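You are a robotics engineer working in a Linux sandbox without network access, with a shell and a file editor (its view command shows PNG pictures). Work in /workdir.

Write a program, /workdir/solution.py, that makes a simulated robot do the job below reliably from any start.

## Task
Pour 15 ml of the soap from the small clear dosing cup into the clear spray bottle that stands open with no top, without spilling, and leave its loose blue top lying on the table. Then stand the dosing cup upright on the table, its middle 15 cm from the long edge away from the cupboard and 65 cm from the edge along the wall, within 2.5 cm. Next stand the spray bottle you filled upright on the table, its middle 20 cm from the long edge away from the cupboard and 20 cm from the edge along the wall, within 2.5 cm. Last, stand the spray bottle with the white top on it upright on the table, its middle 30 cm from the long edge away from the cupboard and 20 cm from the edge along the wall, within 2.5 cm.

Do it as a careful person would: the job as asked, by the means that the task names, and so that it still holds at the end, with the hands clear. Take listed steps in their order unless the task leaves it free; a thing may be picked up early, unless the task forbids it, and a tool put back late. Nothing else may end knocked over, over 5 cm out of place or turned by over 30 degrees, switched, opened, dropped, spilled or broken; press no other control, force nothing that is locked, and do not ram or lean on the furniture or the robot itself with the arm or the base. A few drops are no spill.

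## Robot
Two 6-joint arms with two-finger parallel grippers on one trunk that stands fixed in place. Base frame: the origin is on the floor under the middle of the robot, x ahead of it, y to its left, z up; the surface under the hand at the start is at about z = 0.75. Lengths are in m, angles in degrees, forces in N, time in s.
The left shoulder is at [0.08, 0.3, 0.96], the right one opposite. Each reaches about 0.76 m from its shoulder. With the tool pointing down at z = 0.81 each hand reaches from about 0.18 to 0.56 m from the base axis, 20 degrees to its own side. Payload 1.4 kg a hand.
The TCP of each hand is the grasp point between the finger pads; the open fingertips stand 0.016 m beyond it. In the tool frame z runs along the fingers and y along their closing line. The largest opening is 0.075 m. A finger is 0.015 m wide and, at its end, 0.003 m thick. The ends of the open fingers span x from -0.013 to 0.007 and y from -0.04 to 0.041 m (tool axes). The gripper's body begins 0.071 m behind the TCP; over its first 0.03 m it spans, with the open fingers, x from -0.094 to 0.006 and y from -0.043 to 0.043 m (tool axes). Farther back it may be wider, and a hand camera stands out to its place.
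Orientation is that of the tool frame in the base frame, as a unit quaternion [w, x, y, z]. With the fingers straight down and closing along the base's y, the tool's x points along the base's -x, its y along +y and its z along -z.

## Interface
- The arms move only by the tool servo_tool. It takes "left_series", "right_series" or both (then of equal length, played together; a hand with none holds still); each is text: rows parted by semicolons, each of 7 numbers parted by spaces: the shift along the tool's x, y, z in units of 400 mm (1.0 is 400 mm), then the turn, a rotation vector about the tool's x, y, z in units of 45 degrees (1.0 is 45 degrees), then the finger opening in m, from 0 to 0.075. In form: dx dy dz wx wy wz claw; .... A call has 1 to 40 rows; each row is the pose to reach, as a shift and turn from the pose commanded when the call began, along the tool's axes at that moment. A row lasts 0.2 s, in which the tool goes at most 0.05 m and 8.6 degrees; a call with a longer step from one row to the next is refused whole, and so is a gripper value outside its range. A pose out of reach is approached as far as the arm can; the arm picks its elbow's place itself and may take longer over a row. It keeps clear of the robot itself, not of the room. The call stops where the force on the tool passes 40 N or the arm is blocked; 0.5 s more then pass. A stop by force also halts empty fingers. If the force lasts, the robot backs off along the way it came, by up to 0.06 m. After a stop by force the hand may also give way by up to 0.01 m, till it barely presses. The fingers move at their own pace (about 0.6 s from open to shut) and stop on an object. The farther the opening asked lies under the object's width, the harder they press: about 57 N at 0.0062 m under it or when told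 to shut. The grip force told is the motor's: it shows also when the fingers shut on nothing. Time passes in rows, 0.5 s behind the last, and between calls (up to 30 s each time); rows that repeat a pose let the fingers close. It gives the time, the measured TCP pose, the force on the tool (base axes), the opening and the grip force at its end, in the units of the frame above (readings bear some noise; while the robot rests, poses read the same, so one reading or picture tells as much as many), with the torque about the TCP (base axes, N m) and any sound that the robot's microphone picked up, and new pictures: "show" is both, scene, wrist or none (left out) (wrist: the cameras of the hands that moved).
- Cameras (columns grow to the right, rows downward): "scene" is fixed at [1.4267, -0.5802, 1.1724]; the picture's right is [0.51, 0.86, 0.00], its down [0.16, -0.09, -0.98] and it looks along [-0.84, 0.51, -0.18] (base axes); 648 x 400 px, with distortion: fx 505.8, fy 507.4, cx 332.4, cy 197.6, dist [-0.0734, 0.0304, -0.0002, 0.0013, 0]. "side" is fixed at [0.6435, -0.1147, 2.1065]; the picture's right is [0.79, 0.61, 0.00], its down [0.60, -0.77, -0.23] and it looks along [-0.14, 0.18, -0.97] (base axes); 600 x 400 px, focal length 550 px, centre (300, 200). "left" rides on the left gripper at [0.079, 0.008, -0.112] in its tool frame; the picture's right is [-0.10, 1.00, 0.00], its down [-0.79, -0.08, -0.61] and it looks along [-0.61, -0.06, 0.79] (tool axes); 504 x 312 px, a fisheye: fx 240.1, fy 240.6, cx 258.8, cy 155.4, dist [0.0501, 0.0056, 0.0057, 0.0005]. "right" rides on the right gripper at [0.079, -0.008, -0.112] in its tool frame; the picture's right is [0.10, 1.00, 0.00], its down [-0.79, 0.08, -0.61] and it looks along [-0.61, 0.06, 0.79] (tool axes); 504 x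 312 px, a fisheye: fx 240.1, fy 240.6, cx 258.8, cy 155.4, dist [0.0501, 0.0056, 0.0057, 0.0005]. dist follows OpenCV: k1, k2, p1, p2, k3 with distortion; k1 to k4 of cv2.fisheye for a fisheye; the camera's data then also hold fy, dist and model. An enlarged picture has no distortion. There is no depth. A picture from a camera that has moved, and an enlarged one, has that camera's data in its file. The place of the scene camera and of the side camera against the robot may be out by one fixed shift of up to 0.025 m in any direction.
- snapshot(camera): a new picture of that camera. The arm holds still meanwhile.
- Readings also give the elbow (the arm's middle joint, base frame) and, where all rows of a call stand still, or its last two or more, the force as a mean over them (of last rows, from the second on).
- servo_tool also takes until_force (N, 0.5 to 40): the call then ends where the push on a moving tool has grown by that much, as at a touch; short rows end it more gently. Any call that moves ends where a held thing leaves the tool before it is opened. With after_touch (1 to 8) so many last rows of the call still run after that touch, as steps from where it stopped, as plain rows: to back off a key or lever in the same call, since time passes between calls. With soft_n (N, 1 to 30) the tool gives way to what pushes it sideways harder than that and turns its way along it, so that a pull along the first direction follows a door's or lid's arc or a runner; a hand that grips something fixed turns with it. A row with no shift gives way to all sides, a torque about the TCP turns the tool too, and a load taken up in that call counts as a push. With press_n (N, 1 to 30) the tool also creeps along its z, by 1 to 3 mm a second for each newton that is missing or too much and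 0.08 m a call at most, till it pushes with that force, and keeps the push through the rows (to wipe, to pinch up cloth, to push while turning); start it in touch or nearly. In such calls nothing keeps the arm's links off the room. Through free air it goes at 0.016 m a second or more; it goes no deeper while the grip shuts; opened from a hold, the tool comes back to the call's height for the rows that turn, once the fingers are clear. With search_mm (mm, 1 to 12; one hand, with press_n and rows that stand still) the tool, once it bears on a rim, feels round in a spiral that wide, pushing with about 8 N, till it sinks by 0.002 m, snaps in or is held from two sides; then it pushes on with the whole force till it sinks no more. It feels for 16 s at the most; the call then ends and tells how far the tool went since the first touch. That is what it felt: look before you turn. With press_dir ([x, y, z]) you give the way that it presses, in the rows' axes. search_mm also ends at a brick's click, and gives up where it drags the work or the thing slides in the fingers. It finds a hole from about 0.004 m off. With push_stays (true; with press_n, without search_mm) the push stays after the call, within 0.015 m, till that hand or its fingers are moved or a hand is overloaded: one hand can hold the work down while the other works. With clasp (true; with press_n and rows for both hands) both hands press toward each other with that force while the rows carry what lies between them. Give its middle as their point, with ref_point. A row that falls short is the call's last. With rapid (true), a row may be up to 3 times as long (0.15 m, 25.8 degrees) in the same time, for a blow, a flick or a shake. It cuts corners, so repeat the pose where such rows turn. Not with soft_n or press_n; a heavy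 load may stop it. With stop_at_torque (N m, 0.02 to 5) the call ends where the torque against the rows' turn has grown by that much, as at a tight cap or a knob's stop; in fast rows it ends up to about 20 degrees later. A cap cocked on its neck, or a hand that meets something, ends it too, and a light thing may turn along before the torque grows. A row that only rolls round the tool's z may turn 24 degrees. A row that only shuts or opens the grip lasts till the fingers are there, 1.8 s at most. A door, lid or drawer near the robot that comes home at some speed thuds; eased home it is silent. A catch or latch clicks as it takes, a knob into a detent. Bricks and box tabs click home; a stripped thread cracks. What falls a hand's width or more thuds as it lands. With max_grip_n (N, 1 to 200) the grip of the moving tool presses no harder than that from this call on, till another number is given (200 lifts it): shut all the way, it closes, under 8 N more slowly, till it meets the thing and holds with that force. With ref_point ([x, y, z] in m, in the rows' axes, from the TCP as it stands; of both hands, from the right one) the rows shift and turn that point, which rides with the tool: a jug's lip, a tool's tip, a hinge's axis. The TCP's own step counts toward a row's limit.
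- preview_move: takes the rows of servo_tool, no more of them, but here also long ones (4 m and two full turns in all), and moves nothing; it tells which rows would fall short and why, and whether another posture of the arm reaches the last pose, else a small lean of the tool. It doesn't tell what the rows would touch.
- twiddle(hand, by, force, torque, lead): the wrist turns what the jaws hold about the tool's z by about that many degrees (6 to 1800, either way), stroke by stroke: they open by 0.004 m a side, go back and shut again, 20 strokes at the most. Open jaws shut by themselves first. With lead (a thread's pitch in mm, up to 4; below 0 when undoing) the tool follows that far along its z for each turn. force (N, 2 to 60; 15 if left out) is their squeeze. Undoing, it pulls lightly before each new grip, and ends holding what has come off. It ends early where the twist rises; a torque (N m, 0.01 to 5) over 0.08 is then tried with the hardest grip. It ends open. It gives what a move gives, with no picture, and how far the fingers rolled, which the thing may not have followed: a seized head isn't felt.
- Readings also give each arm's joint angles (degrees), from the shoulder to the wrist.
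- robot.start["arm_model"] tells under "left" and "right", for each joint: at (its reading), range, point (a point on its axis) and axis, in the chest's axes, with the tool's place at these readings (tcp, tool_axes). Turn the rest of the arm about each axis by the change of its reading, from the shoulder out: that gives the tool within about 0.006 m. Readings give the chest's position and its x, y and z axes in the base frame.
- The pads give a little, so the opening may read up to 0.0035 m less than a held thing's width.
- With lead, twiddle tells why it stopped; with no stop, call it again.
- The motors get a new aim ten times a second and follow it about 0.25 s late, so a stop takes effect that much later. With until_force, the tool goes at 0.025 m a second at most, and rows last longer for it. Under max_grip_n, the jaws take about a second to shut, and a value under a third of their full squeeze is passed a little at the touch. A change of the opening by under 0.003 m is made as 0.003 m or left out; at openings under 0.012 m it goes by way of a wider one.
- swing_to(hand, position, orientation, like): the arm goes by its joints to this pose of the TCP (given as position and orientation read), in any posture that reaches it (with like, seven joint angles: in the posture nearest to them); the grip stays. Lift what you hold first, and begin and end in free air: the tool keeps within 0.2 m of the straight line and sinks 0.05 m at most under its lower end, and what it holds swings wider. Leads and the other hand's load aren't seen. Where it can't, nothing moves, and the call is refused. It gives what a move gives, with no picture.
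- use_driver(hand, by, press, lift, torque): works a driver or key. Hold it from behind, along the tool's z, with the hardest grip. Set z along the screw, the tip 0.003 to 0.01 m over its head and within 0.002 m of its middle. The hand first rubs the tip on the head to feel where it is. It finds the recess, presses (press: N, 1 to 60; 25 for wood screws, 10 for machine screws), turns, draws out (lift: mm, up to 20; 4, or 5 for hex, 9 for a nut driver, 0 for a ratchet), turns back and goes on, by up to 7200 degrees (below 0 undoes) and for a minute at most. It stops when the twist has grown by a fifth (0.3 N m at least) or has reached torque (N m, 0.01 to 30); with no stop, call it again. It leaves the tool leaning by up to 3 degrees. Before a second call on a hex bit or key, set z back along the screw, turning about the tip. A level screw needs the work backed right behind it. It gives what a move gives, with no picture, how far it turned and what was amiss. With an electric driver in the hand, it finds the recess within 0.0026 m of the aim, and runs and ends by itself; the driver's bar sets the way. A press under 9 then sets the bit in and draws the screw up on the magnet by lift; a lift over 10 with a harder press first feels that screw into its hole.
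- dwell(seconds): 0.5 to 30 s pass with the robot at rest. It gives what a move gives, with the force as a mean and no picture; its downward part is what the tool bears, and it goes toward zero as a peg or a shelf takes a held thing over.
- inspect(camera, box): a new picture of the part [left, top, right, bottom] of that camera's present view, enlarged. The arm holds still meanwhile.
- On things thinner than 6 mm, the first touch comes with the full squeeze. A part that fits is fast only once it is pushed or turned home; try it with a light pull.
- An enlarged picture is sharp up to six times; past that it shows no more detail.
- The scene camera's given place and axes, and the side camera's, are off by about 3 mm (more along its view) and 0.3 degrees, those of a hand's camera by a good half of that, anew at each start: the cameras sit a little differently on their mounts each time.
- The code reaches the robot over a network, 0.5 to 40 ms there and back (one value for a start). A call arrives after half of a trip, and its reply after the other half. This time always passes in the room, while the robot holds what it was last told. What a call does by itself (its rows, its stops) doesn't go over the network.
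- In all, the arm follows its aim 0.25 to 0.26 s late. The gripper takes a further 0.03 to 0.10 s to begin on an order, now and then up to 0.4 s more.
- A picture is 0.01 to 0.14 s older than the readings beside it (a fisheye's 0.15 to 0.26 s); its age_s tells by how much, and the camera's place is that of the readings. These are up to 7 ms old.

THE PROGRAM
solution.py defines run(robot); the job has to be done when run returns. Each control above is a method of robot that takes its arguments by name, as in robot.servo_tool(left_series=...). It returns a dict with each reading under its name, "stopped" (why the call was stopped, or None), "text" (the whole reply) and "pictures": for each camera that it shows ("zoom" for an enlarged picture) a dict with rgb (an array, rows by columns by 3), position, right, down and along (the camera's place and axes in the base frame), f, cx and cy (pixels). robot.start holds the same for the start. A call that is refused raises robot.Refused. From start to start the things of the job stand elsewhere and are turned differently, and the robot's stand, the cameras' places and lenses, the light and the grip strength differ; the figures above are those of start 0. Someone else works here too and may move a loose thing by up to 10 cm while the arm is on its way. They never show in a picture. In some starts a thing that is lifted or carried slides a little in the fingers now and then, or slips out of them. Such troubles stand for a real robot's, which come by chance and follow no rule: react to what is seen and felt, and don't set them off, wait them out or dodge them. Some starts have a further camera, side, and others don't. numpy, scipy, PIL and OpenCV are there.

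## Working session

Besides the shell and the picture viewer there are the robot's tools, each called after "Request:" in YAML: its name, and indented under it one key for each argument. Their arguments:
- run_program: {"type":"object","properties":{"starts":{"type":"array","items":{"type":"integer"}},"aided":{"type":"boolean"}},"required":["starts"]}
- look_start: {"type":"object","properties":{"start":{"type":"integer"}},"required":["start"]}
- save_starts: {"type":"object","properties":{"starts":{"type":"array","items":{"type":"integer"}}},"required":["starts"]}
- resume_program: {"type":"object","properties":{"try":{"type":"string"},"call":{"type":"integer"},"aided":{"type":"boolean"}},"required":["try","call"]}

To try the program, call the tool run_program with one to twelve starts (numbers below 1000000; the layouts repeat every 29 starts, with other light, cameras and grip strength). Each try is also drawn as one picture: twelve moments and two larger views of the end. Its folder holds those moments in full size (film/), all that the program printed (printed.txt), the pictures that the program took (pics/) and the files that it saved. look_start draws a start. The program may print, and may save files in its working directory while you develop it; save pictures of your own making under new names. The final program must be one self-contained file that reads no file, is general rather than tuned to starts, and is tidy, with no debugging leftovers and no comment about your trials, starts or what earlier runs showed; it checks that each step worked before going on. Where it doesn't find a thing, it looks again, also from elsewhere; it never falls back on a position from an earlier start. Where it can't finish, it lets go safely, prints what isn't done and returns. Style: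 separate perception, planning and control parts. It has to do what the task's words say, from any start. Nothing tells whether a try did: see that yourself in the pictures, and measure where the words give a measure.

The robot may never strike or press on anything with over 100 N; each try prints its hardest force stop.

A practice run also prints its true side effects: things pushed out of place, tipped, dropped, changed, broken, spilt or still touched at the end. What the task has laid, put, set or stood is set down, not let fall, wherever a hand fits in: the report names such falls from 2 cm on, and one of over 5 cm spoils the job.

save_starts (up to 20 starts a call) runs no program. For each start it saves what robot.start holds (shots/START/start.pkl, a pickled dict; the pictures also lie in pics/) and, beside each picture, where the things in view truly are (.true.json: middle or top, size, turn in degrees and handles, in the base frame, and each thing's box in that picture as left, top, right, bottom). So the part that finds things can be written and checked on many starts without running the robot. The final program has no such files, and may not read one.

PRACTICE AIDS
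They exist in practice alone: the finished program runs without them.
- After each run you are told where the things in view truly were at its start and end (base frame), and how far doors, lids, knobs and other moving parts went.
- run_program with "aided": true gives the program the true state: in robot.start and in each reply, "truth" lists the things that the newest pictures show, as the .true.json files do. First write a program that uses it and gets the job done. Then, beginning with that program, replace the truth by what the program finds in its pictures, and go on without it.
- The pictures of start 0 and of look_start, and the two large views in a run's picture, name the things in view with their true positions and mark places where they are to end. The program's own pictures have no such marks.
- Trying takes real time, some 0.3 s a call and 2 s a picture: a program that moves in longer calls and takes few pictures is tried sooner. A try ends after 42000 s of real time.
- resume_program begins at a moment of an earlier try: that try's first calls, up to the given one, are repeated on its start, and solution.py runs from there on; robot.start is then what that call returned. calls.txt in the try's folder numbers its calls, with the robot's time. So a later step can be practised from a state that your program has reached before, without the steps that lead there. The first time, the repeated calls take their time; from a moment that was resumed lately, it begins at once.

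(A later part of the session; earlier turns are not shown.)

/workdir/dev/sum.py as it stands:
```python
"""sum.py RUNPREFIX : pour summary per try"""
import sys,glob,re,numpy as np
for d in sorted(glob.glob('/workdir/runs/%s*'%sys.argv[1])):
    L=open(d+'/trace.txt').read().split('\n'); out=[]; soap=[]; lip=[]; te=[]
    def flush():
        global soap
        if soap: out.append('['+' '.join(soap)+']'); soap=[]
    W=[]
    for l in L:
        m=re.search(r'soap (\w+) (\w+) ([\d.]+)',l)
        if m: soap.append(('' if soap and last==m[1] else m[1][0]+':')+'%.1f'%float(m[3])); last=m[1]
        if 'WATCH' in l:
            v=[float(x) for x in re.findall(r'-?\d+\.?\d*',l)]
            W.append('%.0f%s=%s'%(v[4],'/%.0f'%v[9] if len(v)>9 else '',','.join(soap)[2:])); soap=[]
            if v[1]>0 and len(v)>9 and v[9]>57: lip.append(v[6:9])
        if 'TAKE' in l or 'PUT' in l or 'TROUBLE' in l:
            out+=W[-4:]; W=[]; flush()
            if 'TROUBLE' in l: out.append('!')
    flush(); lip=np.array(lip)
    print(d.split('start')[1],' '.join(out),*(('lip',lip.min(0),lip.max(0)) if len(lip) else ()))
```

Request:
run_program:
  starts: [369,353,368,372,370,349,373,337,329,376]
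  aided: true

```text
start 369: the program ran to its end; ended at 239 s after 255 calls; force stops 0; side effects: none; picture: runs/033_start369/film.png
truly, at the start (base frame, m): dosing cup middle [0.372, -0.091, 0.774], turned 8.0 degrees; tall spray bottle middle [0.537, 0.057, 0.803], turned 149.0 degrees; table top top [0.7, -0.175, 0.75], turned 0.0 degrees; slim spray bottle middle [0.5, 0.12, 0.795], turned 0.0 degrees; white spray button middle [0.5, 0.12, 0.859], slid to -0.0 (shut 0.0, open 0.005); spray hood middle [0.5, 0.12, 0.856], turned 0.0 degrees; spray top middle [0.5, 0.12, 0.803], turned 0.0 degrees; jar lid middle [0.59, -0.35, 0.779], turned 0.0 degrees; travel jar middle [0.59, -0.35, 0.766], turned 0.0 degrees; medium travel bottle middle [0.6, -0.48, 0.793], turned -85.0 degrees; spray top middle [0.65, 0.132, 0.762], turned 0.0 degrees; sponge middle [0.72, -0.35, 0.766]; bottle cap middle [0.69, -0.485, 0.831], turned -95.0 degrees; medium travel bottle middle [0.69, -0.485, 0.793], turned -95.0 degrees; blue spray button middle [0.65, 0.069, 0.762], slid to -0.0 (shut 0.0, open 0.005)
truly, at the end (base frame, m): dosing cup middle [0.384, -0.195, 0.774], turned -8.0 degrees; tall spray bottle middle [0.44, 0.248, 0.803], turned 134.0 degrees; table top top [0.7, -0.175, 0.75], turned 0.0 degrees; slim spray bottle middle [0.536, 0.248, 0.795], turned 42.0 degrees; white spray button middle [0.536, 0.248, 0.859], slid to -0.0 (shut 0.0, open 0.005); spray hood middle [0.536, 0.248, 0.856], turned 42.0 degrees; spray top middle [0.536, 0.248, 0.803], turned 42.0 degrees; jar lid middle [0.59, -0.35, 0.779], turned 0.0 degrees; travel jar middle [0.59, -0.35, 0.766], turned 0.0 degrees; bottle cap middle [0.6, -0.48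, 0.831], turned -85.0 degrees; medium travel bottle middle [0.6, -0.48, 0.793], turned -85.0 degrees; spray top middle [0.65, 0.132, 0.762], turned 0.0 degrees; bottle cap middle [0.69, -0.485, 0.831], turned -95.0 degrees; blue spray button middle [0.65, 0.069, 0.762], slid to -0.0 (shut 0.0, open 0.005); sponge middle [0.72, -0.35, 0.766]; medium travel bottle middle [0.69, -0.485, 0.793], turned -95.0 degrees
truly, parts that move: white spray button slides from 0 (shut) to 5 (open) mm: -0 at the start, -0 to -0 on the way, -0 at the end; blue spray button slides from 0 (shut) to 5 (open) mm: -0 at the start, -0 to -0 on the way, -0 at the end; pump swivel turns from 0 (shut) to 360 (open) degrees: 0 at the start, 0 to 0 on the way, 0 at the end; soap pump slides from 0 (shut) to 11 (open) mm: -0 at the start, -0 to -0 on the way, -0 at the end
The cup has given 15.0 ml, and the bottle shows 15.0 ml.
Done.
pictures 195 MB 341 real 1866 cpu 84 ['  59.0 SLIPPED', '  65.8 SLIPPED']

start 353: the program ran to its end; ended at 220 s after 255 calls; force stops 0; side effects: none; picture: runs/033_start353/film.png
truly, at the start (base frame, m): dosing cup middle [0.603, -0.117, 0.774], turned -65.0 degrees; tall spray bottle middle [0.568, 0.057, 0.803], turned -78.0 degrees; table top top [0.75, -0.175, 0.75], turned 0.0 degrees; slim spray bottle middle [0.55, 0.12, 0.795], turned 0.0 degrees; white spray button middle [0.55, 0.12, 0.859], slid to -0.0 (shut 0.0, open 0.005); spray hood middle [0.55, 0.12, 0.856], turned 0.0 degrees; spray top middle [0.55, 0.12, 0.803], turned 0.0 degrees; jar lid middle [0.64, -0.35, 0.779], turned 0.0 degrees; travel jar middle [0.64, -0.35, 0.766], turned 0.0 degrees; bottle cap middle [0.65, -0.48, 0.831], turned -85.0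 degrees; medium travel bottle middle [0.65, -0.48, 0.793], turned -85.0 degrees; spray top middle [0.7, 0.132, 0.762], turned 0.0 degrees; bottle cap middle [0.74, -0.485, 0.831], turned -95.0 degrees; sponge middle [0.77, -0.35, 0.766]; blue spray button middle [0.7, 0.069, 0.762], slid to -0.0 (shut 0.0, open 0.005); medium travel bottle middle [0.74, -0.485, 0.793], turned -95.0 degrees
truly, at the end (base frame, m): dosing cup middle [0.444, -0.191, 0.774], turned -58.0 degrees; tall spray bottle middle [0.485, 0.251, 0.803], turned -84.0 degrees; table top top [0.75, -0.175, 0.75], turned 0.0 degrees; slim spray bottle middle [0.583, 0.252, 0.795], turned -8.0 degrees; white spray button middle [0.583, 0.252, 0.859], slid to -0.0 (shut 0.0, open 0.005); spray hood middle [0.583, 0.252, 0.856], turned -8.0 degrees; spray top middle [0.583, 0.252, 0.803], turned -8.0 degrees; jar lid middle [0.64, -0.35, 0.779], turned 0.0 degrees; travel jar middle [0.64, -0.35, 0.766], turned 0.0 degrees; bottle cap middle [0.65, -0.48, 0.831], turned -85.0 degrees; medium travel bottle middle [0.65, -0.48, 0.793], turned -85.0 degrees
truly, parts that move: white spray button slides from 0 (shut) to 5 (open) mm: -0 at the start, -0 to -0 on the way, -0 at the end; blue spray button slides from 0 (shut) to 5 (open) mm: -0 at the start, -0 to -0 on the way, -0 at the end; pump swivel turns from 0 (shut) to 360 (open) degrees: 0 at the start, 0 to 0 on the way, 0 at the end; soap pump slides from 0 (shut) to 11 (open) mm: -0 at the start, -0 to -0 on the way, -0 at the end
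The cup has given 16.7 ml, and the bottle shows 14.7 ml.
Done.
pictures 190 MB 446 real 1888 cpu 61 ['  58.9 SLIPPED', ' 206.2 SLIPPED']

start 368: the program ran to its end; ended at 211 s after 255 calls; force stops 0; side effects: none; picture: runs/033_start368/film.png
truly, at the start (base frame, m): dosing cup middle [0.702, -0.106, 0.774], turned 179.0 degrees; tall spray bottle middle [0.435, 0.0, 0.803], turned -6.0 degrees; table top top [0.85, -0.175, 0.75], turned 0.0 degrees; slim spray bottle middle [0.65, 0.12, 0.795], turned 0.0 degrees; white spray button middle [0.65, 0.12, 0.859], slid to -0.0 (shut 0.0, open 0.005); spray hood middle [0.65, 0.12, 0.856], turned 0.0 degrees; spray top middle [0.65, 0.12, 0.803], turned 0.0 degrees; jar lid middle [0.74, -0.35, 0.779], turned 0.0 degrees; travel jar middle [0.74, -0.35, 0.766], turned 0.0 degrees; bottle cap middle [0.75, -0.48, 0.831], turned -85.0 degrees; medium travel bottle middle [0.75, -0.48, 0.793], turned -85.0 degrees
truly, at the end (base frame, m): dosing cup middle [0.541, -0.199, 0.774], turned 175.0 degrees; tall spray bottle middle [0.583, 0.251, 0.803], turned 30.0 degrees; table top top [0.85, -0.175, 0.75], turned 0.0 degrees; slim spray bottle middle [0.683, 0.251, 0.795], turned 39.0 degrees; white spray button middle [0.683, 0.251, 0.859], slid to -0.0 (shut 0.0, open 0.005); spray hood middle [0.683, 0.251, 0.856], turned 39.0 degrees; spray top middle [0.683, 0.251, 0.803], turned 39.0 degrees; jar lid middle [0.74, -0.35, 0.779], turned 0.0 degrees; travel jar middle [0.74, -0.35, 0.766], turned 0.0 degrees
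truly, parts that move: white spray button slides from 0 (shut) to 5 (open) mm: -0 at the start, -0 to -0 on the way, -0 at the end; blue spray button slides from 0 (shut) to 5 (open) mm: -0 at the start, -0 to -0 on the way, -0 at the end; pump swivel turns from 0 (shut) to 360 (open) degrees: 0 at the start, 0 to 0 on the way, 0 at the end; soap pump slides from 0 (shut) to 11 (open) mm: -0 at the start, -0 to -0 on the way, -0 at the end
The cup has given 14.9 ml, and the bottle shows 15.7 ml.
Done.
pictures 188 MB 413 real 1847 cpu 56 []

start 372: the program ran to its end; ended at 203 s after 253 calls; force stops 0; side effects: none; picture: runs/033_start372/film.png
truly, at the start (base frame, m): dosing cup middle [0.529, -0.115, 0.774], turned 29.0 degrees; tall spray bottle middle [0.426, -0.014, 0.803], turned 178.0 degrees; table top top [0.85, -0.175, 0.75], turned 0.0 degrees; slim spray bottle middle [0.65, 0.12, 0.795], turned 0.0 degrees; white spray button middle [0.65, 0.12, 0.859], slid to -0.0 (shut 0.0, open 0.005); spray hood middle [0.65, 0.12, 0.856], turned 0.0 degrees; spray top middle [0.65, 0.12, 0.803], turned 0.0 degrees; jar lid middle [0.74, -0.35, 0.779], turned 0.0 degrees; travel jar middle [0.74, -0.35, 0.766], turned 0.0 degrees; bottle cap middle [0.75, -0.48, 0.831], turned -85.0 degrees; medium travel bottle middle [0.75, -0.48, 0.793], turned -85.0 degrees
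truly, at the end (base frame, m): dosing cup middle [0.539, -0.199, 0.774], turned 10.0 degrees; tall spray bottle middle [0.585, 0.248, 0.803], turned -149.0 degrees; table top top [0.85, -0.175, 0.75], turned 0.0 degrees; slim spray bottle middle [0.685, 0.25, 0.795], turned 38.0 degrees; white spray button middle [0.685, 0.25, 0.859], slid to -0.0 (shut 0.0, open 0.005); spray hood middle [0.685, 0.25, 0.856], turned 38.0 degrees; spray top middle [0.685, 0.25, 0.803], turned 38.0 degrees
truly, parts that move: white spray button slides from 0 (shut) to 5 (open) mm: -0 at the start, -0 to -0 on the way, -0 at the end; blue spray button slides from 0 (shut) to 5 (open) mm: -0 at the start, -0 to -0 on the way, -0 at the end; pump swivel turns from 0 (shut) to 360 (open) degrees: 0 at the start, 0 to 0 on the way, 0 at the end; soap pump slides from 0 (shut) to 11 (open) mm: -0 at the start, -0 to -0 on the way, -0 at the end
The cup has given 14.5 ml, and the bottle shows 14.6 ml.
Done.
pictures 189 MB 436 real 1895 cpu 55 []

start 370: the program ran to its end; ended at 302 s after 378 calls; force stops 0; side effects: none; picture: runs/033_start370/film.png
truly, at the start (base frame, m): dosing cup middle [0.712, -0.206, 0.774], turned -6.0 degrees; tall spray bottle middle [0.648, -0.015, 0.803], turned -166.0 degrees; table top top [0.8, -0.175, 0.75], turned 0.0 degrees; slim spray bottle middle [0.6, 0.12, 0.795], turned 0.0 degrees; white spray button middle [0.6, 0.12, 0.859], slid to -0.0 (shut 0.0, open 0.005); spray hood middle [0.6, 0.12, 0.856], turned 0.0 degrees; spray top middle [0.6, 0.12, 0.803], turned 0.0 degrees; jar lid middle [0.69, -0.35, 0.779], turned 0.0 degrees; travel jar middle [0.69, -0.35, 0.766], turned 0.0 degrees; bottle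 cap middle [0.7, -0.48, 0.831], turned -85.0 degrees; medium travel bottle middle [0.7, -0.48, 0.793], turned -85.0 degrees; spray top middle [0.75, 0.132, 0.762], turned 0.0 degrees; bottle cap middle [0.79, -0.485, 0.831], turned -95.0 degrees; blue spray button middle [0.75, 0.069, 0.762], slid to -0.0 (shut 0.0, open 0.005); sponge middle [0.82, -0.35, 0.766]; medium travel bottle middle [0.79, -0.485, 0.793], turned -95.0 degrees
truly, at the end (base frame, m): dosing cup middle [0.493, -0.205, 0.774], turned -6.0 degrees; tall spray bottle middle [0.537, 0.253, 0.803], turned -143.0 degrees; table top top [0.8, -0.175, 0.75], turned 0.0 degrees; slim spray bottle middle [0.636, 0.251, 0.795], turned -8.0 degrees; white spray button middle [0.636, 0.251, 0.859], slid to -0.0 (shut 0.0, open 0.005); spray top middle [0.636, 0.251, 0.803], turned -8.0 degrees; jar lid middle [0.69, -0.35, 0.779], turned 0.0 degrees; travel jar middle [0.69, -0.35, 0.766], turned 0.0 degrees; bottle cap middle [0.7, -0.48, 0.831], turned -85.0 degrees
truly, parts that move: white spray button slides from 0 (shut) to 5 (open) mm: -0 at the start, -0 to -0 on the way, -0 at the end; blue spray button slides from 0 (shut) to 5 (open) mm: -0 at the start, -0 to -0 on the way, -0 at the end; pump swivel turns from 0 (shut) to 360 (open) degrees: 0 at the start, 0 to 0 on the way, 0 at the end; soap pump slides from 0 (shut) to 11 (open) mm: -0 at the start, -0 to -0 on the way, -0 at the end
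The cup has given 17.5 ml, and the bottle shows 15.1 ml.
Starting over: the spray bottle with the white top has slid in the fingers.
Done.
pictures 285 MB 458 real 2083 cpu 93 [' 101.9 SLIPPED', ' 110.3 SLIPPED', ' 229.8 SLIPPED', ' 287.1 SLIPPED']

start 349: the program ran to its end; ended at 228 s after 259 calls; force stops 0; side effects: none; picture: runs/033_start349/film.png
truly, at the start (base frame, m): dosing cup middle [0.554, -0.041, 0.774], turned -36.0 degrees; tall spray bottle middle [0.392, 0.096, 0.803], turned 92.0 degrees; table top top [0.75, -0.175, 0.75], turned 0.0 degrees; slim spray bottle middle [0.55, 0.12, 0.795], turned 0.0 degrees; white spray button middle [0.55, 0.12, 0.859], slid to -0.0 (shut 0.0, open 0.005); spray hood middle [0.55, 0.12, 0.856], turned 0.0 degrees; spray top middle [0.55, 0.12, 0.803], turned 0.0 degrees; jar lid middle [0.64, -0.35, 0.779], turned 0.0 degrees; travel jar middle [0.64, -0.35, 0.766], turned 0.0 degrees; bottle cap middle [0.65, -0.48, 0.831], turned -85.0 degrees; medium travel bottle middle [0.65, -0.48, 0.793], turned -85.0 degrees; spray top middle [0.7, 0.132, 0.762], turned 0.0 degrees; bottle cap middle [0.74, -0.485, 0.831], turned -95.0 degrees; sponge middle [0.77, -0.35, 0.766]; blue spray button middle [0.7, 0.069, 0.762], slid to -0.0 (shut 0.0, open 0.005); medium travel bottle middle [0.74, -0.485, 0.793], turned -95.0 degrees
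truly, at the end (base frame, m): dosing cup middle [0.439, -0.197, 0.774], turned -70.0 degrees; tall spray bottle middle [0.489, 0.252, 0.803], turned 107.0 degrees; table top top [0.75, -0.175, 0.75], turned 0.0 degrees; slim spray bottle middle [0.582, 0.249, 0.795], turned -8.0 degrees; white spray button middle [0.582, 0.249, 0.859], slid to -0.0 (shut 0.0, open 0.005); spray hood middle [0.582, 0.249, 0.856], turned -8.0 degrees; spray top middle [0.582, 0.249, 0.803], turned -8.0 degrees; jar lid middle [0.64, -0.35, 0.779], turned 0.0 degrees; travel jar middle [0.64, -0.35, 0.766], turned 0.0 degrees; bottle cap middle [0.65, -0.48, 0.831], turned -85.0 degrees; medium travel bottle middle [0.65, -0.48, 0.793], turned -85.0 degrees
truly, parts that move: white spray button slides from 0 (shut) to 5 (open) mm: -0 at the start, -0 to -0 on the way, -0 at the end; blue spray button slides from 0 (shut) to 5 (open) mm: -0 at the start, -0 to -0 on the way, -0 at the end; pump swivel turns from 0 (shut) to 360 (open) degrees: 0 at the start, 0 to 0 on the way, 0 at the end; soap pump slides from 0 (shut) to 11 (open) mm: -0 at the start, -0 to -0 on the way, -0 at the end
The cup has given 14.2 ml, and the bottle shows 14.9 ml.
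Done.
pictures 197 MB 352 real 1863 cpu 84 ['  55.0 SLIPPED']

start 373: the program ran to its end; ended at 203 s after 263 calls; force stops 0; side effects: none; picture: runs/033_start373/film.png
truly, at the start (base frame, m): dosing cup middle [0.49, -0.15, 0.774], turned -51.0 degrees; tall spray bottle middle [0.42, 0.032, 0.803], turned 115.0 degrees; table top top [0.75, -0.175, 0.75], turned 0.0 degrees; slim spray bottle middle [0.55, 0.12, 0.795], turned 0.0 degrees; white spray button middle [0.55, 0.12, 0.859], slid to -0.0 (shut 0.0, open 0.005); spray hood middle [0.55, 0.12, 0.856], turned 0.0 degrees; spray top middle [0.55, 0.12, 0.803], turned 0.0 degrees; jar lid middle [0.64, -0.35, 0.779], turned 0.0 degrees; travel jar middle [0.64, -0.35, 0.766], turned 0.0 degrees; bottle cap middle [0.65, -0.48, 0.831], turned -85.0 degrees; medium travel bottle middle [0.65, -0.48, 0.793], turned -85.0 degrees; spray top middle [0.7, 0.132, 0.762], turned 0.0 degrees; bottle cap middle [0.74, -0.485, 0.831], turned -95.0 degrees; sponge middle [0.77, -0.35, 0.766]; medium travel bottle middle [0.74, -0.485, 0.793], turned -95.0 degrees; blue spray button middle [0.7, 0.069, 0.762], slid to -0.0 (shut 0.0, open 0.005)
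truly, at the end (base frame, m): dosing cup middle [0.433, -0.196, 0.774], turned -65.0 degrees; tall spray bottle middle [0.485, 0.254, 0.803], turned 147.0 degrees; table top top [0.75, -0.175, 0.75], turned 0.0 degrees; slim spray bottle middle [0.584, 0.248, 0.795], turned 47.0 degrees; white spray button middle [0.584, 0.248, 0.859], slid to -0.0 (shut 0.0, open 0.005); spray hood middle [0.584, 0.248, 0.856], turned 47.0 degrees; spray top middle [0.584, 0.248, 0.803], turned 47.0 degrees; jar lid middle [0.64, -0.35, 0.779], turned 0.0 degrees; travel jar middle [0.64, -0.35, 0.766], turned 0.0 degrees; bottle cap middle [0.65, -0.48, 0.831], turned -85.0 degrees; medium travel bottle middle [0.65, -0.48, 0.793], turned -85.0 degrees
truly, parts that move: white spray button slides from 0 (shut) to 5 (open) mm: -0 at the start, -0 to -0 on the way, -0 at the end; blue spray button slides from 0 (shut) to 5 (open) mm: -0 at the start, -0 to -0 on the way, -0 at the end; pump swivel turns from 0 (shut) to 360 (open) degrees: 0 at the start, 0 to 0 on the way, 0 at the end; soap pump slides from 0 (shut) to 11 (open) mm: -0 at the start, -0 to -0 on the way, -0 at the end
The cup has given 14.1 ml, and the bottle shows 14.4 ml.
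Done.
pictures 199 MB 419 real 1778 cpu 56 ['  56.6 SLIPPED']

start 337: the program ran to its end; ended at 232 s after 287 calls; force stops 0; side effects: none; picture: runs/033_start337/film.png
truly, at the start (base frame, m): dosing cup middle [0.548, -0.244, 0.774], turned 78.0 degrees; tall spray bottle middle [0.491, 0.106, 0.803], turned -173.0 degrees; table top top [0.75, -0.175, 0.75], turned 0.0 degrees; slim spray bottle middle [0.55, 0.12, 0.795], turned 0.0 degrees; white spray button middle [0.55, 0.12, 0.859], slid to -0.0 (shut 0.0, open 0.005); spray hood middle [0.55, 0.12, 0.856], turned 0.0 degrees; spray top middle [0.55, 0.12, 0.803], turned 0.0 degrees; jar lid middle [0.64, -0.35, 0.779], turned 0.0 degrees; travel jar middle [0.64, -0.35, 0.766], turned 0.0 degrees; bottle cap middle [0.65, -0.48, 0.831], turned -85.0 degrees; medium travel bottle middle [0.65, -0.48, 0.793], turned -85.0 degrees; spray top middle [0.7, 0.132, 0.762], turned 0.0 degrees; bottle cap middle [0.74, -0.485, 0.831], turned -95.0 degrees; sponge middle [0.77, -0.35, 0.766]; blue spray button middle [0.7, 0.069, 0.762], slid to -0.0 (shut 0.0, open 0.005); medium travel bottle middle [0.74, -0.485, 0.793], turned -95.0 degrees
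truly, at the end (base frame, m): dosing cup middle [0.436, -0.196, 0.774], turned 54.0 degrees; tall spray bottle middle [0.489, 0.254, 0.803], turned 179.0 degrees; table top top [0.75, -0.175, 0.75], turned 0.0 degrees; slim spray bottle middle [0.586, 0.252, 0.795], turned 39.0 degrees; white spray button middle [0.586, 0.252, 0.859], slid to -0.0 (shut 0.0, open 0.005); spray hood middle [0.586, 0.252, 0.856], turned 39.0 degrees; spray top middle [0.586, 0.252, 0.803], turned 39.0 degrees; jar lid middle [0.64, -0.35, 0.779], turned 0.0 degrees; travel jar middle [0.64, -0.35, 0.766], turned 0.0 degrees; bottle cap middle [0.65, -0.48, 0.831], turned -85.0 degrees; medium travel bottle middle [0.65, -0.48, 0.793], turned -85.0 degrees
truly, parts that move: white spray button slides from 0 (shut) to 5 (open) mm: -0 at the start, -0 to -0 on the way, -0 at the end; blue spray button slides from 0 (shut) to 5 (open) mm: -0 at the start, -0 to -0 on the way, -0 at the end; pump swivel turns from 0 (shut) to 360 (open) degrees: 0 at the start, 0 to 0 on the way, 0 at the end; soap pump slides from 0 (shut) to 11 (open) mm: -0 at the start, -0 to -0 on the way, -0 at the end
The cup has given 16.9 ml, and the bottle shows 15.9 ml.
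Done.
pictures 214 MB 413 real 2055 cpu 86 [' 209.5 SLIPPED', ' 212.6 SLIPPED', ' 216.6 SLIPPED', ' 219.1 SLIPPED']

start 329: the program ran to its end; ended at 219 s after 263 calls; force stops 0; side effects: none; picture: runs/033_start329/film.png
truly, at the start (base frame, m): dosing cup middle [0.594, -0.061, 0.774], turned 76.0 degrees; tall spray bottle middle [0.551, 0.007, 0.803], turned 0.0 degrees; table top top [0.75, -0.175, 0.75], turned 0.0 degrees; slim spray bottle middle [0.55, 0.12, 0.795], turned 0.0 degrees; white spray button middle [0.55, 0.12, 0.859], slid to -0.0 (shut 0.0, open 0.005); spray hood middle [0.55, 0.12, 0.856], turned 0.0 degrees; spray top middle [0.55, 0.12, 0.803], turned 0.0 degrees; jar lid middle [0.64, -0.35, 0.779], turned 0.0 degrees; travel jar middle [0.64, -0.35, 0.766], turned 0.0 degrees; bottle cap middle [0.65, -0.48, 0.831], turned -85.0 degrees; medium travel bottle middle [0.65, -0.48, 0.793], turned -85.0 degrees; spray top middle [0.7, 0.132, 0.762], turned 0.0 degrees; bottle cap middle [0.74, -0.485, 0.831], turned -95.0 degrees; sponge middle [0.77, -0.35, 0.766]; medium travel bottle middle [0.74, -0.485, 0.793], turned -95.0 degrees; blue spray button middle [0.7, 0.069, 0.762], slid to -0.0 (shut 0.0, open 0.005)
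truly, at the end (base frame, m): dosing cup middle [0.438, -0.195, 0.774], turned -11.0 degrees; tall spray bottle middle [0.488, 0.25, 0.803], turned 0.0 degrees; table top top [0.75, -0.175, 0.75], turned 0.0 degrees; slim spray bottle middle [0.583, 0.249, 0.795], turned 7.0 degrees; white spray button middle [0.583, 0.249, 0.859], slid to -0.0 (shut 0.0, open 0.005); spray hood middle [0.583, 0.249, 0.856], turned 7.0 degrees; spray top middle [0.583, 0.249, 0.803], turned 7.0 degrees; jar lid middle [0.64, -0.35, 0.779], turned 0.0 degrees; travel jar middle [0.64, -0.35, 0.766], turned 0.0 degrees; bottle cap middle [0.65, -0.48, 0.831], turned -85.0 degrees; medium travel bottle middle [0.65, -0.48, 0.793], turned -85.0 degrees
truly, parts that move: white spray button slides from 0 (shut) to 5 (open) mm: -0 at the start, -0 to -0 on the way, -0 at the end; blue spray button slides from 0 (shut) to 5 (open) mm: -0 at the start, -0 to -0 on the way, -0 at the end; pump swivel turns from 0 (shut) to 360 (open) degrees: 0 at the start, 0 to 0 on the way, 0 at the end; soap pump slides from 0 (shut) to 11 (open) mm: -0 at the start, -0 to -0 on the way, -0 at the end
The cup has given 14.8 ml, and the bottle shows 14.3 ml.
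Done.
pictures 201 MB 439 real 1912 cpu 79 []

start 376: the program ran to its end; ended at 256 s after 332 calls; force stops 0; side effects: none; picture: runs/033_start376/film.png
truly, at the start (base frame, m): dosing cup middle [0.481, -0.274, 0.774], turned -56.0 degrees; tall spray bottle middle [0.459, -0.08, 0.803], turned -63.0 degrees; table top top [0.7, -0.175, 0.75], turned 0.0 degrees; slim spray bottle middle [0.5, 0.12, 0.795], turned 0.0 degrees; white spray button middle [0.5, 0.12, 0.859], slid to -0.0 (shut 0.0, open 0.005); spray hood middle [0.5, 0.12, 0.856], turned 0.0 degrees; spray top middle [0.5, 0.12, 0.803], turned 0.0 degrees; jar lid middle [0.59, -0.35, 0.779], turned 0.0 degrees; travel jar middle [0.59, -0.35, 0.766], turned 0.0 degrees; bottle cap middle [0.6, -0.48, 0.831], turned -85.0 degrees; medium travel bottle middle [0.6, -0.48, 0.793], turned -85.0 degrees; sponge middle [0.72, -0.35, 0.766]; spray top middle [0.65, 0.132, 0.762], turned 0.0 degrees; bottle cap middle [0.69, -0.485, 0.831], turned -95.0 degrees; medium travel bottle middle [0.69, -0.485, 0.793], turned -95.0 degrees; blue spray button middle [0.65, 0.069, 0.762], slid to -0.0 (shut 0.0, open 0.005)
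truly, at the end (base frame, m): dosing cup middle [0.385, -0.194, 0.774], turned -71.0 degrees; tall spray bottle middle [0.439, 0.249, 0.803], turned -25.0 degrees; table top top [0.7, -0.175, 0.75], turned 0.0 degrees; slim spray bottle middle [0.536, 0.249, 0.795], turned 44.0 degrees; white spray button middle [0.536, 0.249, 0.859], slid to -0.0 (shut 0.0, open 0.005); spray hood middle [0.536, 0.249, 0.856], turned 44.0 degrees; spray top middle [0.536, 0.249, 0.803], turned 44.0 degrees; jar lid middle [0.59, -0.35, 0.779], turned 0.0 degrees; travel jar middle [0.59, -0.35, 0.766], turned 0.0 degrees; bottle cap middle [0.6, -0.48, 0.831], turned -85.0 degrees; medium travel bottle middle [0.6, -0.48, 0.793], turned -85.0 degrees; spray top middle [0.65, 0.132, 0.762], turned 0.0 degrees; blue spray button middle [0.65, 0.069, 0.762], slid to -0.0 (shut 0.0, open 0.005); bottle cap middle [0.69, -0.485, 0.831], turned -95.0 degrees
truly, parts that move: white spray button slides from 0 (shut) to 5 (open) mm: -0 at the start, -0 to -0 on the way, -0 at the end; blue spray button slides from 0 (shut) to 5 (open) mm: -0 at the start, -0 to -0 on the way, -0 at the end; pump swivel turns from 0 (shut) to 360 (open) degrees: 0 at the start, 0 to 0 on the way, 0 at the end; soap pump slides from 0 (shut) to 11 (open) mm: -0 at the start, -0 to -0 on the way, -0 at the end
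The cup has given 15.2 ml, and the bottle shows 15.4 ml.
Starting over: the spray bottle with the white top has slid in the fingers.
Done.
pictures 254 MB 395 real 1932 cpu 80 ['  96.3 SLIPPED', ' 184.3 SLIPPED', ' 184.3 SLIPPED']
```

```bash
cd /workdir && grep -l "moved" runs/*/printed.txt | head; cat runs/0[2-3]*/printed.txt | grep -i "starting over" | sort | uniq -c | sort -rn; cd dev; python3 sum.py 033; cat fake.py | head -90
```

```text
runs/004_start1/printed.txt
runs/008_start24/printed.txt
runs/009_start24/printed.txt
runs/013_start0/printed.txt
      9 Starting over: the open spray bottle is not found standing.
      8 Starting over: the open spray bottle is not where it was.
      5 Starting over: the dosing cup is not where it was.
      4 Starting over: the spray bottle with the white top is not found standing.
      4 Starting over: the spray bottle with the white top has slid in the fingers.
      4 Starting over: the left arm is held back.
      1 Starting over: the right arm was stopped: stopped in row 7 (right hand): the held thing left the tool; the commanded pose is now the measured one.
      1 Starting over: the left arm was stopped: stopped in row 9 (left hand): the arm was blocked; the commanded pose is now the measured one.
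      1 Starting over: the left arm was stopped: stopped in row 6 (left hand): the held thing left the tool; the commanded pose is now the measured one.
      1 Starting over: the left arm does not reach that far.
      1 Starting over: the cup is not seen over the bottle.
329 [c:20.3 20.4] 76/76=7.7 76/76=6.8 79/79=12.2 79/79=10.1 [c:4.6 4.0 b:14.3 0.0] lip [ 5.  -2.6 16. ] [ 7.7  0.8 23.1]
337 [c:20.3 19.9] 77/78=10.7 77/78=11.5 79/80=12.3 79/80=13.1 [c:2.0 b:15.6 0.0 16.6] lip [ 3.6 -2.5 14.7] [ 6.5  1.2 21.8]
349 [c:20.1 20.3] 76/76=8.9 76/76=7.6 79/79=12.7 79/79=11.1 [c:4.9 4.7 b:14.8 15.0] lip [ 4.8 -0.8 13.5] [ 6.2  1.4 18. ]
353 [c:20.3 20.1] 76/75=8.6 76/75=9.4 79/79=12.3 79/79=12.2 [c:2.3 2.3 b:15.1 14.5] lip [ 5.1 -0.1 16.7] [ 6.9  5.4 21. ]
368 [c:20.1 19.1] 72/70=3.1 75/73=5.6 78/76=7.4 81/79=10.3 [c:3.3 3.5 b:15.5 16.2 15.3] lip [ 4.4 -0.2 12.2] [ 6.6  1.1 17.7]
369 [c:20.0 20.0] 77/77=11.5 77/77=10.2 80/80=13.2 80/80=11.8 [c:3.8 b:15.1 15.0] lip [ 5.3 -0.2 14.3] [ 7.5  2.1 21.1]
370 [c:20.1] 77/77=8.9 77/77=10.1 80/79=12.8 80/79=13.0 [c:0.3 3.3 b:15.1 16.2 14.3] ! lip [ 3.5 -1.   7.7] [10.3  3.9 18.4]
372 [c:20.4 20.4] 70/69=4.3 73/72=6.0 76/75=8.1 79/78=11.2 [c:4.9 4.3 b:14.2 15.1 14.8] lip [ 4.5 -1.4 15.7] [ 7.1  0.8 20.5]
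373 [c:20.0 20.4] 76/75=7.4 76/75=7.3 79/78=11.7 79/78=10.7 [c:4.9 5.0 b:14.3 14.4] lip [ 4.9 -1.7 15.5] [ 7.3  1.4 19.1]
376 [c:20.1 19.5] 77/78=11.7 77/78=10.4 80/81=13.5 80/81=12.1 [c:3.5 b:15.5 15.0 15.7] ! lip [ 4.4 -2.2 15.6] [ 6.5  1.4 20.4]
"""Offline stand-in: kinematics only, fits come from the truth. usage: fake.py [-v] layouts..."""
import sys,glob
exec(open('/workdir/dev/lib.py').read())
V='-v' in sys.argv
class Fake:
    class Refused(Exception): pass
    def __init__(s,i,hook=None):
        s.start,s.T=shot(i); s.hook=hook
        s.P={sh:pose([*s.T[TN[sh]]['centre'][:2],.75]) for sh in SHAPES}
        s.cmd={a:reading(s.start,a) for a in ('left','right')}; s.read=dict(s.cmd); s.w={a:.075 for a in s.cmd}; s.held={}
        s.M={a:ArmModel(s.start,a) for a in s.cmd}; s.q={a:s.M[a].joints(s.cmd[a]) for a in s.cmd}
        s.ml={CUP:20.,OPEN_BOTTLE:0.}; s.t=0; s.n=0; s.gap=(1,''); s.log=[]; s.spill=0
        s.table=pose(np.array(s.T['table top']['top'])+[-0.47,0.625,0])
        s.views=[plain_view(s.start['pictures'][k]) for k in ('scene','side') if k in s.start['pictures']]
        s.clutter=_find_clutter(s.views,s.table,s.P)
        s.clutter=s.clutter[np.min([norm(s.clutter[:,:2]-T[:2,3]) for T in s.P.values()],0)>.05]
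    def reply(s):
        r={'stopped':None,'time':s.t}
        for a,T in s.read.items():
            r[a+'_position']=T[:3,3]; r[a+'_orientation']=np.roll(Rotation.from_matrix(T[:3,:3]).as_quat(),1); r[a+'_gripper_width']=s.w[a]; r[a+'_force']=[0,0,0]
        return r
    def step(s,dt):
        s.t+=dt
        C=s.P[CUP]
        while s.ml[CUP]>0.2 and tilt_of(C)>40*DEG and tilt_of(C)>np.interp(s.ml[CUP],_A,_B):
            s.ml[CUP]-=.1
            ring=apply(C,revolve([(CUP.radius,CUP.height)])[0]); lip=ring[ring[:,2].argmin()]
            if norm(lip[:2]-s.P[OPEN_BOTTLE][:2,3])<.01: s.ml[OPEN_BOTTLE]+=.1
            else: s.spill+=.1
        if s.hook: s.hook(s)
    def dwell(s,seconds): s.step(seconds); return s.reply()
    def servo_tool(s,**kw):
        for a in s.cmd:
            if a+'_series' not in kw: continue
            rows=np.array([[float(x) for x in r.split()] for r in kw[a+'_series'].split(';')]); base=s.cmd[a]; assert len(rows)<=40
            for r in rows:
                T=base@pose(r[:3]*.4,rot(r[3:6]*45*DEG)); d=inv(s.cmd[a])@T
                assert norm(d[:3,3])<=.05 and norm(rotvec(d[:3,:3]))<=8.6*DEG
                s.cmd[a]=T; q=s.M[a].joints(T); assert np.isfinite(q).all(); q=np.clip(q,s.M[a].low,s.M[a].high); fr=np.array([.2,.65,.35,.35,.42,.27])*DEG
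                s.q[a]=np.clip(s.q[a],q-fr,q+fr); T=s.read[a]=s.M[a].tool(s.q[a])
                if r[6]>0:
                    s.w[a]=r[6]
                    if a in s.held:
                        sh,_=s.held.pop(a); s.log.append('%s z%.0f'%(sh.name[:4],(s.P[sh][2,3]-.75)*1e3)); s.P[sh]=pose([*s.P[sh][:2,3],.75])
                elif a not in s.held:
                    s.w[a]=0
                    for sh,P in s.P.items():
                        if norm(apply(P,UP*sh.grip_height)-T[:3,3])<.02: s.held[a]=(sh,inv(T)@P)
                if a in s.held: sh,h=s.held[a]; s.P[sh]=T@h; s.P[sh][2,3]=max(s.P[sh][2,3],.75); s.w[a]=sh.width
                H=carried(T,hand_spheres(s.w[a])); mine=s.held.get(a,[None])[0]
                if mine: H=np.vstack([H,mine.spheres(s.P[mine])])
                s.gap=min(s.gap,((H[:,2]-H[:,3]).min()-.75+(.02 if mine else 0),'table t%.0f'%s.t))
                for sh,P in s.P.items():
                    if sh is mine or (mine is CUP and sh is OPEN_BOTTLE and tilt_of(s.P[CUP])>.5): continue
                    O=sh.spheres(P); s.gap=min(s.gap,((cdist(H[:,:3],O[:,:3])-O[:,3]-H[:,3:]).min(),sh.name[:4]+' t%.0f'%s.t))
                if len(s.clutter): s.gap=min(s.gap,((cdist(H[:,:3],s.clutter)-H[:,3:]).min(),'clutter t%.0f'%s.t))
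                s.step(.2)
        s.step(.5); return s.reply()
_A=np.linspace(.1,40,40); _B=np.array([draining_tilt(a) for a in _A])
class FV:
    def __init__(s,c): s.eye=c.pose[:3,3]; s.cam=c
def _fitof(view,shape):
    T=R.P[shape]; d=np.r_[0.015*(apply(T,shape.middle)-view.eye),0,0,0]
    return Fit(T,.9,np.outer(d,d)+scatter(.0004,.9*DEG),view)
def _enl(c,*a): R.n+=1; return FV(c)
Camera.enlarge=_enl
def _ov(c,z): R.n+=1 if z==1 else 7; return FV(c)
Camera.overview=_ov
def fit(view,shape,expected,reach,lean):
    F=_fitof(view,shape); d=apply(F.pose,shape.middle)-apply(expected,shape.middle)
    ok=norm(d)<1.3*reach+.003 and np.arccos(min(1,F.pose[:3,2]@expected[:3,2]))<3*lean+3*DEG
    return F._replace(pose=align(expected,F.pose)@expected) if ok else F._replace(pose=expected,score=.3)
def fit_held(view,shape,before,hand): return fit(view,shape,before,.02,6*DEG)
def refine(view,shape,T,*a): return fit(view,shape,T,.004,2*DEG)
def likely_places(view,shape): return [np.r_[R.P[shape][:2,3],.75]]
def find_table(v): return R.table
_find_clutter=find_clutter
def find_clutter(*a): return R.clutter
def soap_amount(F,sh,T): return R.ml[sh]
_ch=chosen
def chosen(p,why):
    if V: print('  %5.1f plan'%R.t,why,'%.2f'%p.cost,'cpu %.1f'%(time.process_time()-c0))
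    R.worst=max(getattr(R,'worst',(0,'')),(round(float(p.cost),2),why)); return _ch(p,why)
def go(i,hook=None):
    global R,c0
    R=Fake(i,hook); c0=time.process_time(); print('%2d'%i,end=' '); 
    import io,contextlib; b=io.StringIO()
    with (contextlib.nullcontext() if V else contextlib.redirect_stdout(b)): run(R)
    print(b.getvalue().replace('\n',' '),'t %.0f pics %d cpu %.0f ml %.1f spill %.1f'%(R.t,R.n,time.process_time()-c0,R.ml[OPEN_BOTTLE],R.spill),
      np.round([1e3*norm(R.P[s][:3,3]-apply(R.table,[GOALS[s][0],-GOALS[s][1],0])) for s in SHAPES]),'gap %.0f %s'%(R.gap[0]*1e3,R.gap[1]),getattr(R,'worst',''),' '.join(R.log),flush=True)
```

View /workdir/runs/033_start370/film.png

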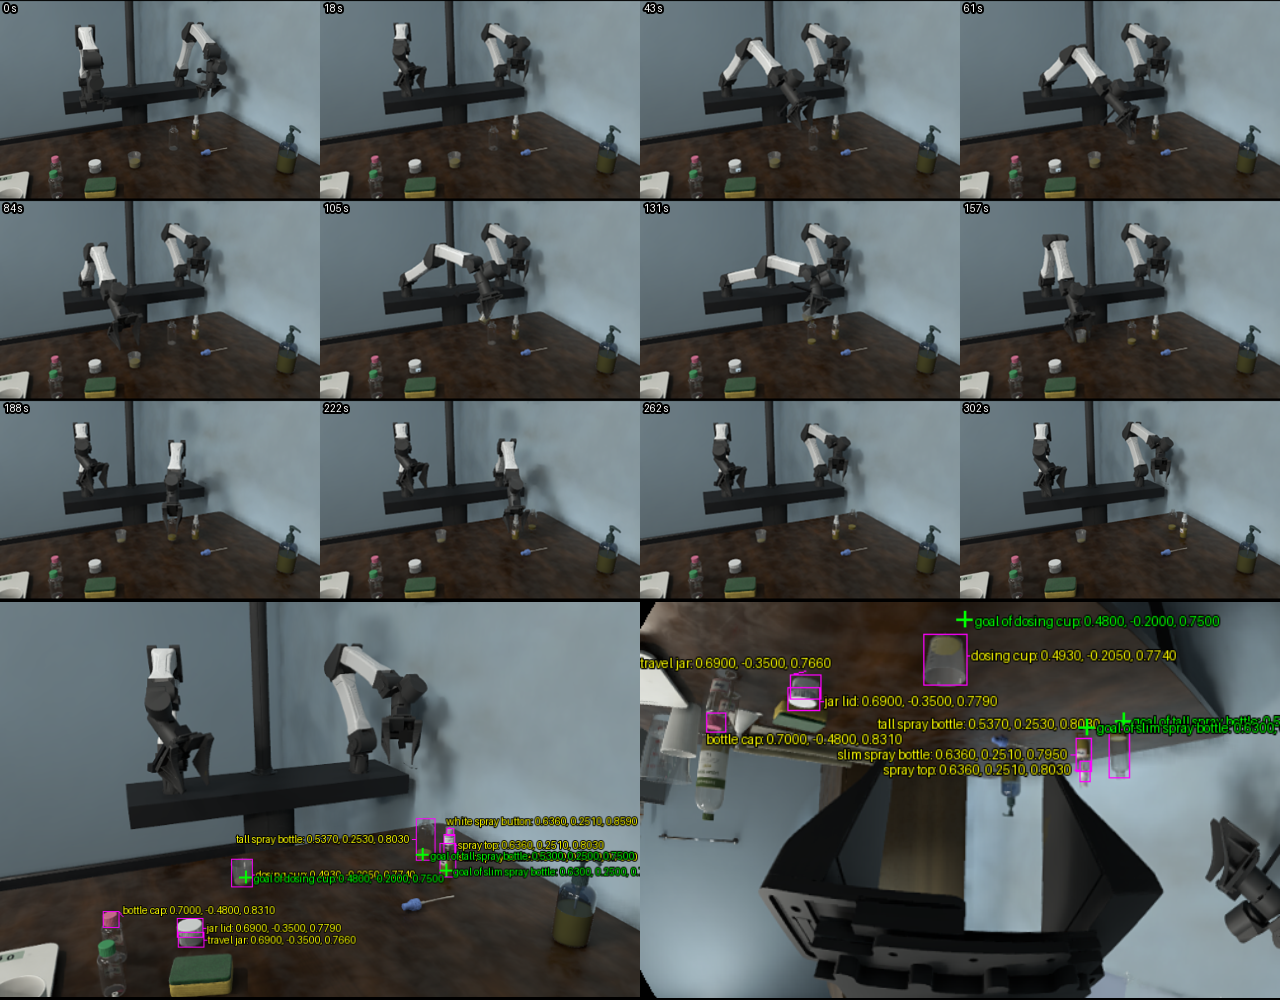

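```bash
cd /workdir/dev && ls t_*.py; tail -8 fake.py; grep -l "hook" t_*.py; for f in $(grep -l "hook" t_*.py | grep -v t_lift); do echo "== $f"; cat $f; done
```

```text
t_arms.py
t_bot.py
t_cal.py
t_cup.py
t_dep.py
t_drift.py
t_edge.py
t_fin.py
t_fit.py
t_g.py
t_h2.py
t_h3.py
t_held.py
t_hold.py
t_l2.py
t_lag.py
t_lift.py
t_look.py
t_lvl.py
t_marks.py
t_mouth.py
t_plan.py
t_post.py
t_pour.py
t_pour2.py
t_reg.py
t_sc.py
t_sl.py
t_soap.py
t_st.py
t_st2.py
t_survey.py
t_tab.py
t_tint.py
t_z.py
    global R,c0
    R=Fake(i,hook); c0=time.process_time(); print('%2d'%i,end=' '); 
    import io,contextlib; b=io.StringIO()
    with (contextlib.nullcontext() if V else contextlib.redirect_stdout(b)): run(R)
    print(b.getvalue().replace('\n',' '),'t %.0f pics %d cpu %.0f ml %.1f spill %.1f'%(R.t,R.n,time.process_time()-c0,R.ml[OPEN_BOTTLE],R.spill),
      np.round([1e3*norm(R.P[s][:3,3]-apply(R.table,[GOALS[s][0],-GOALS[s][1],0])) for s in SHAPES]),'gap %.0f %s'%(R.gap[0]*1e3,R.gap[1]),getattr(R,'worst',''),' '.join(R.log),flush=True)
if __name__=='__main__':
    for i in [int(a) for a in sys.argv[1:] if a!='-v'] or range(29): go(i)
t_lift.py
```

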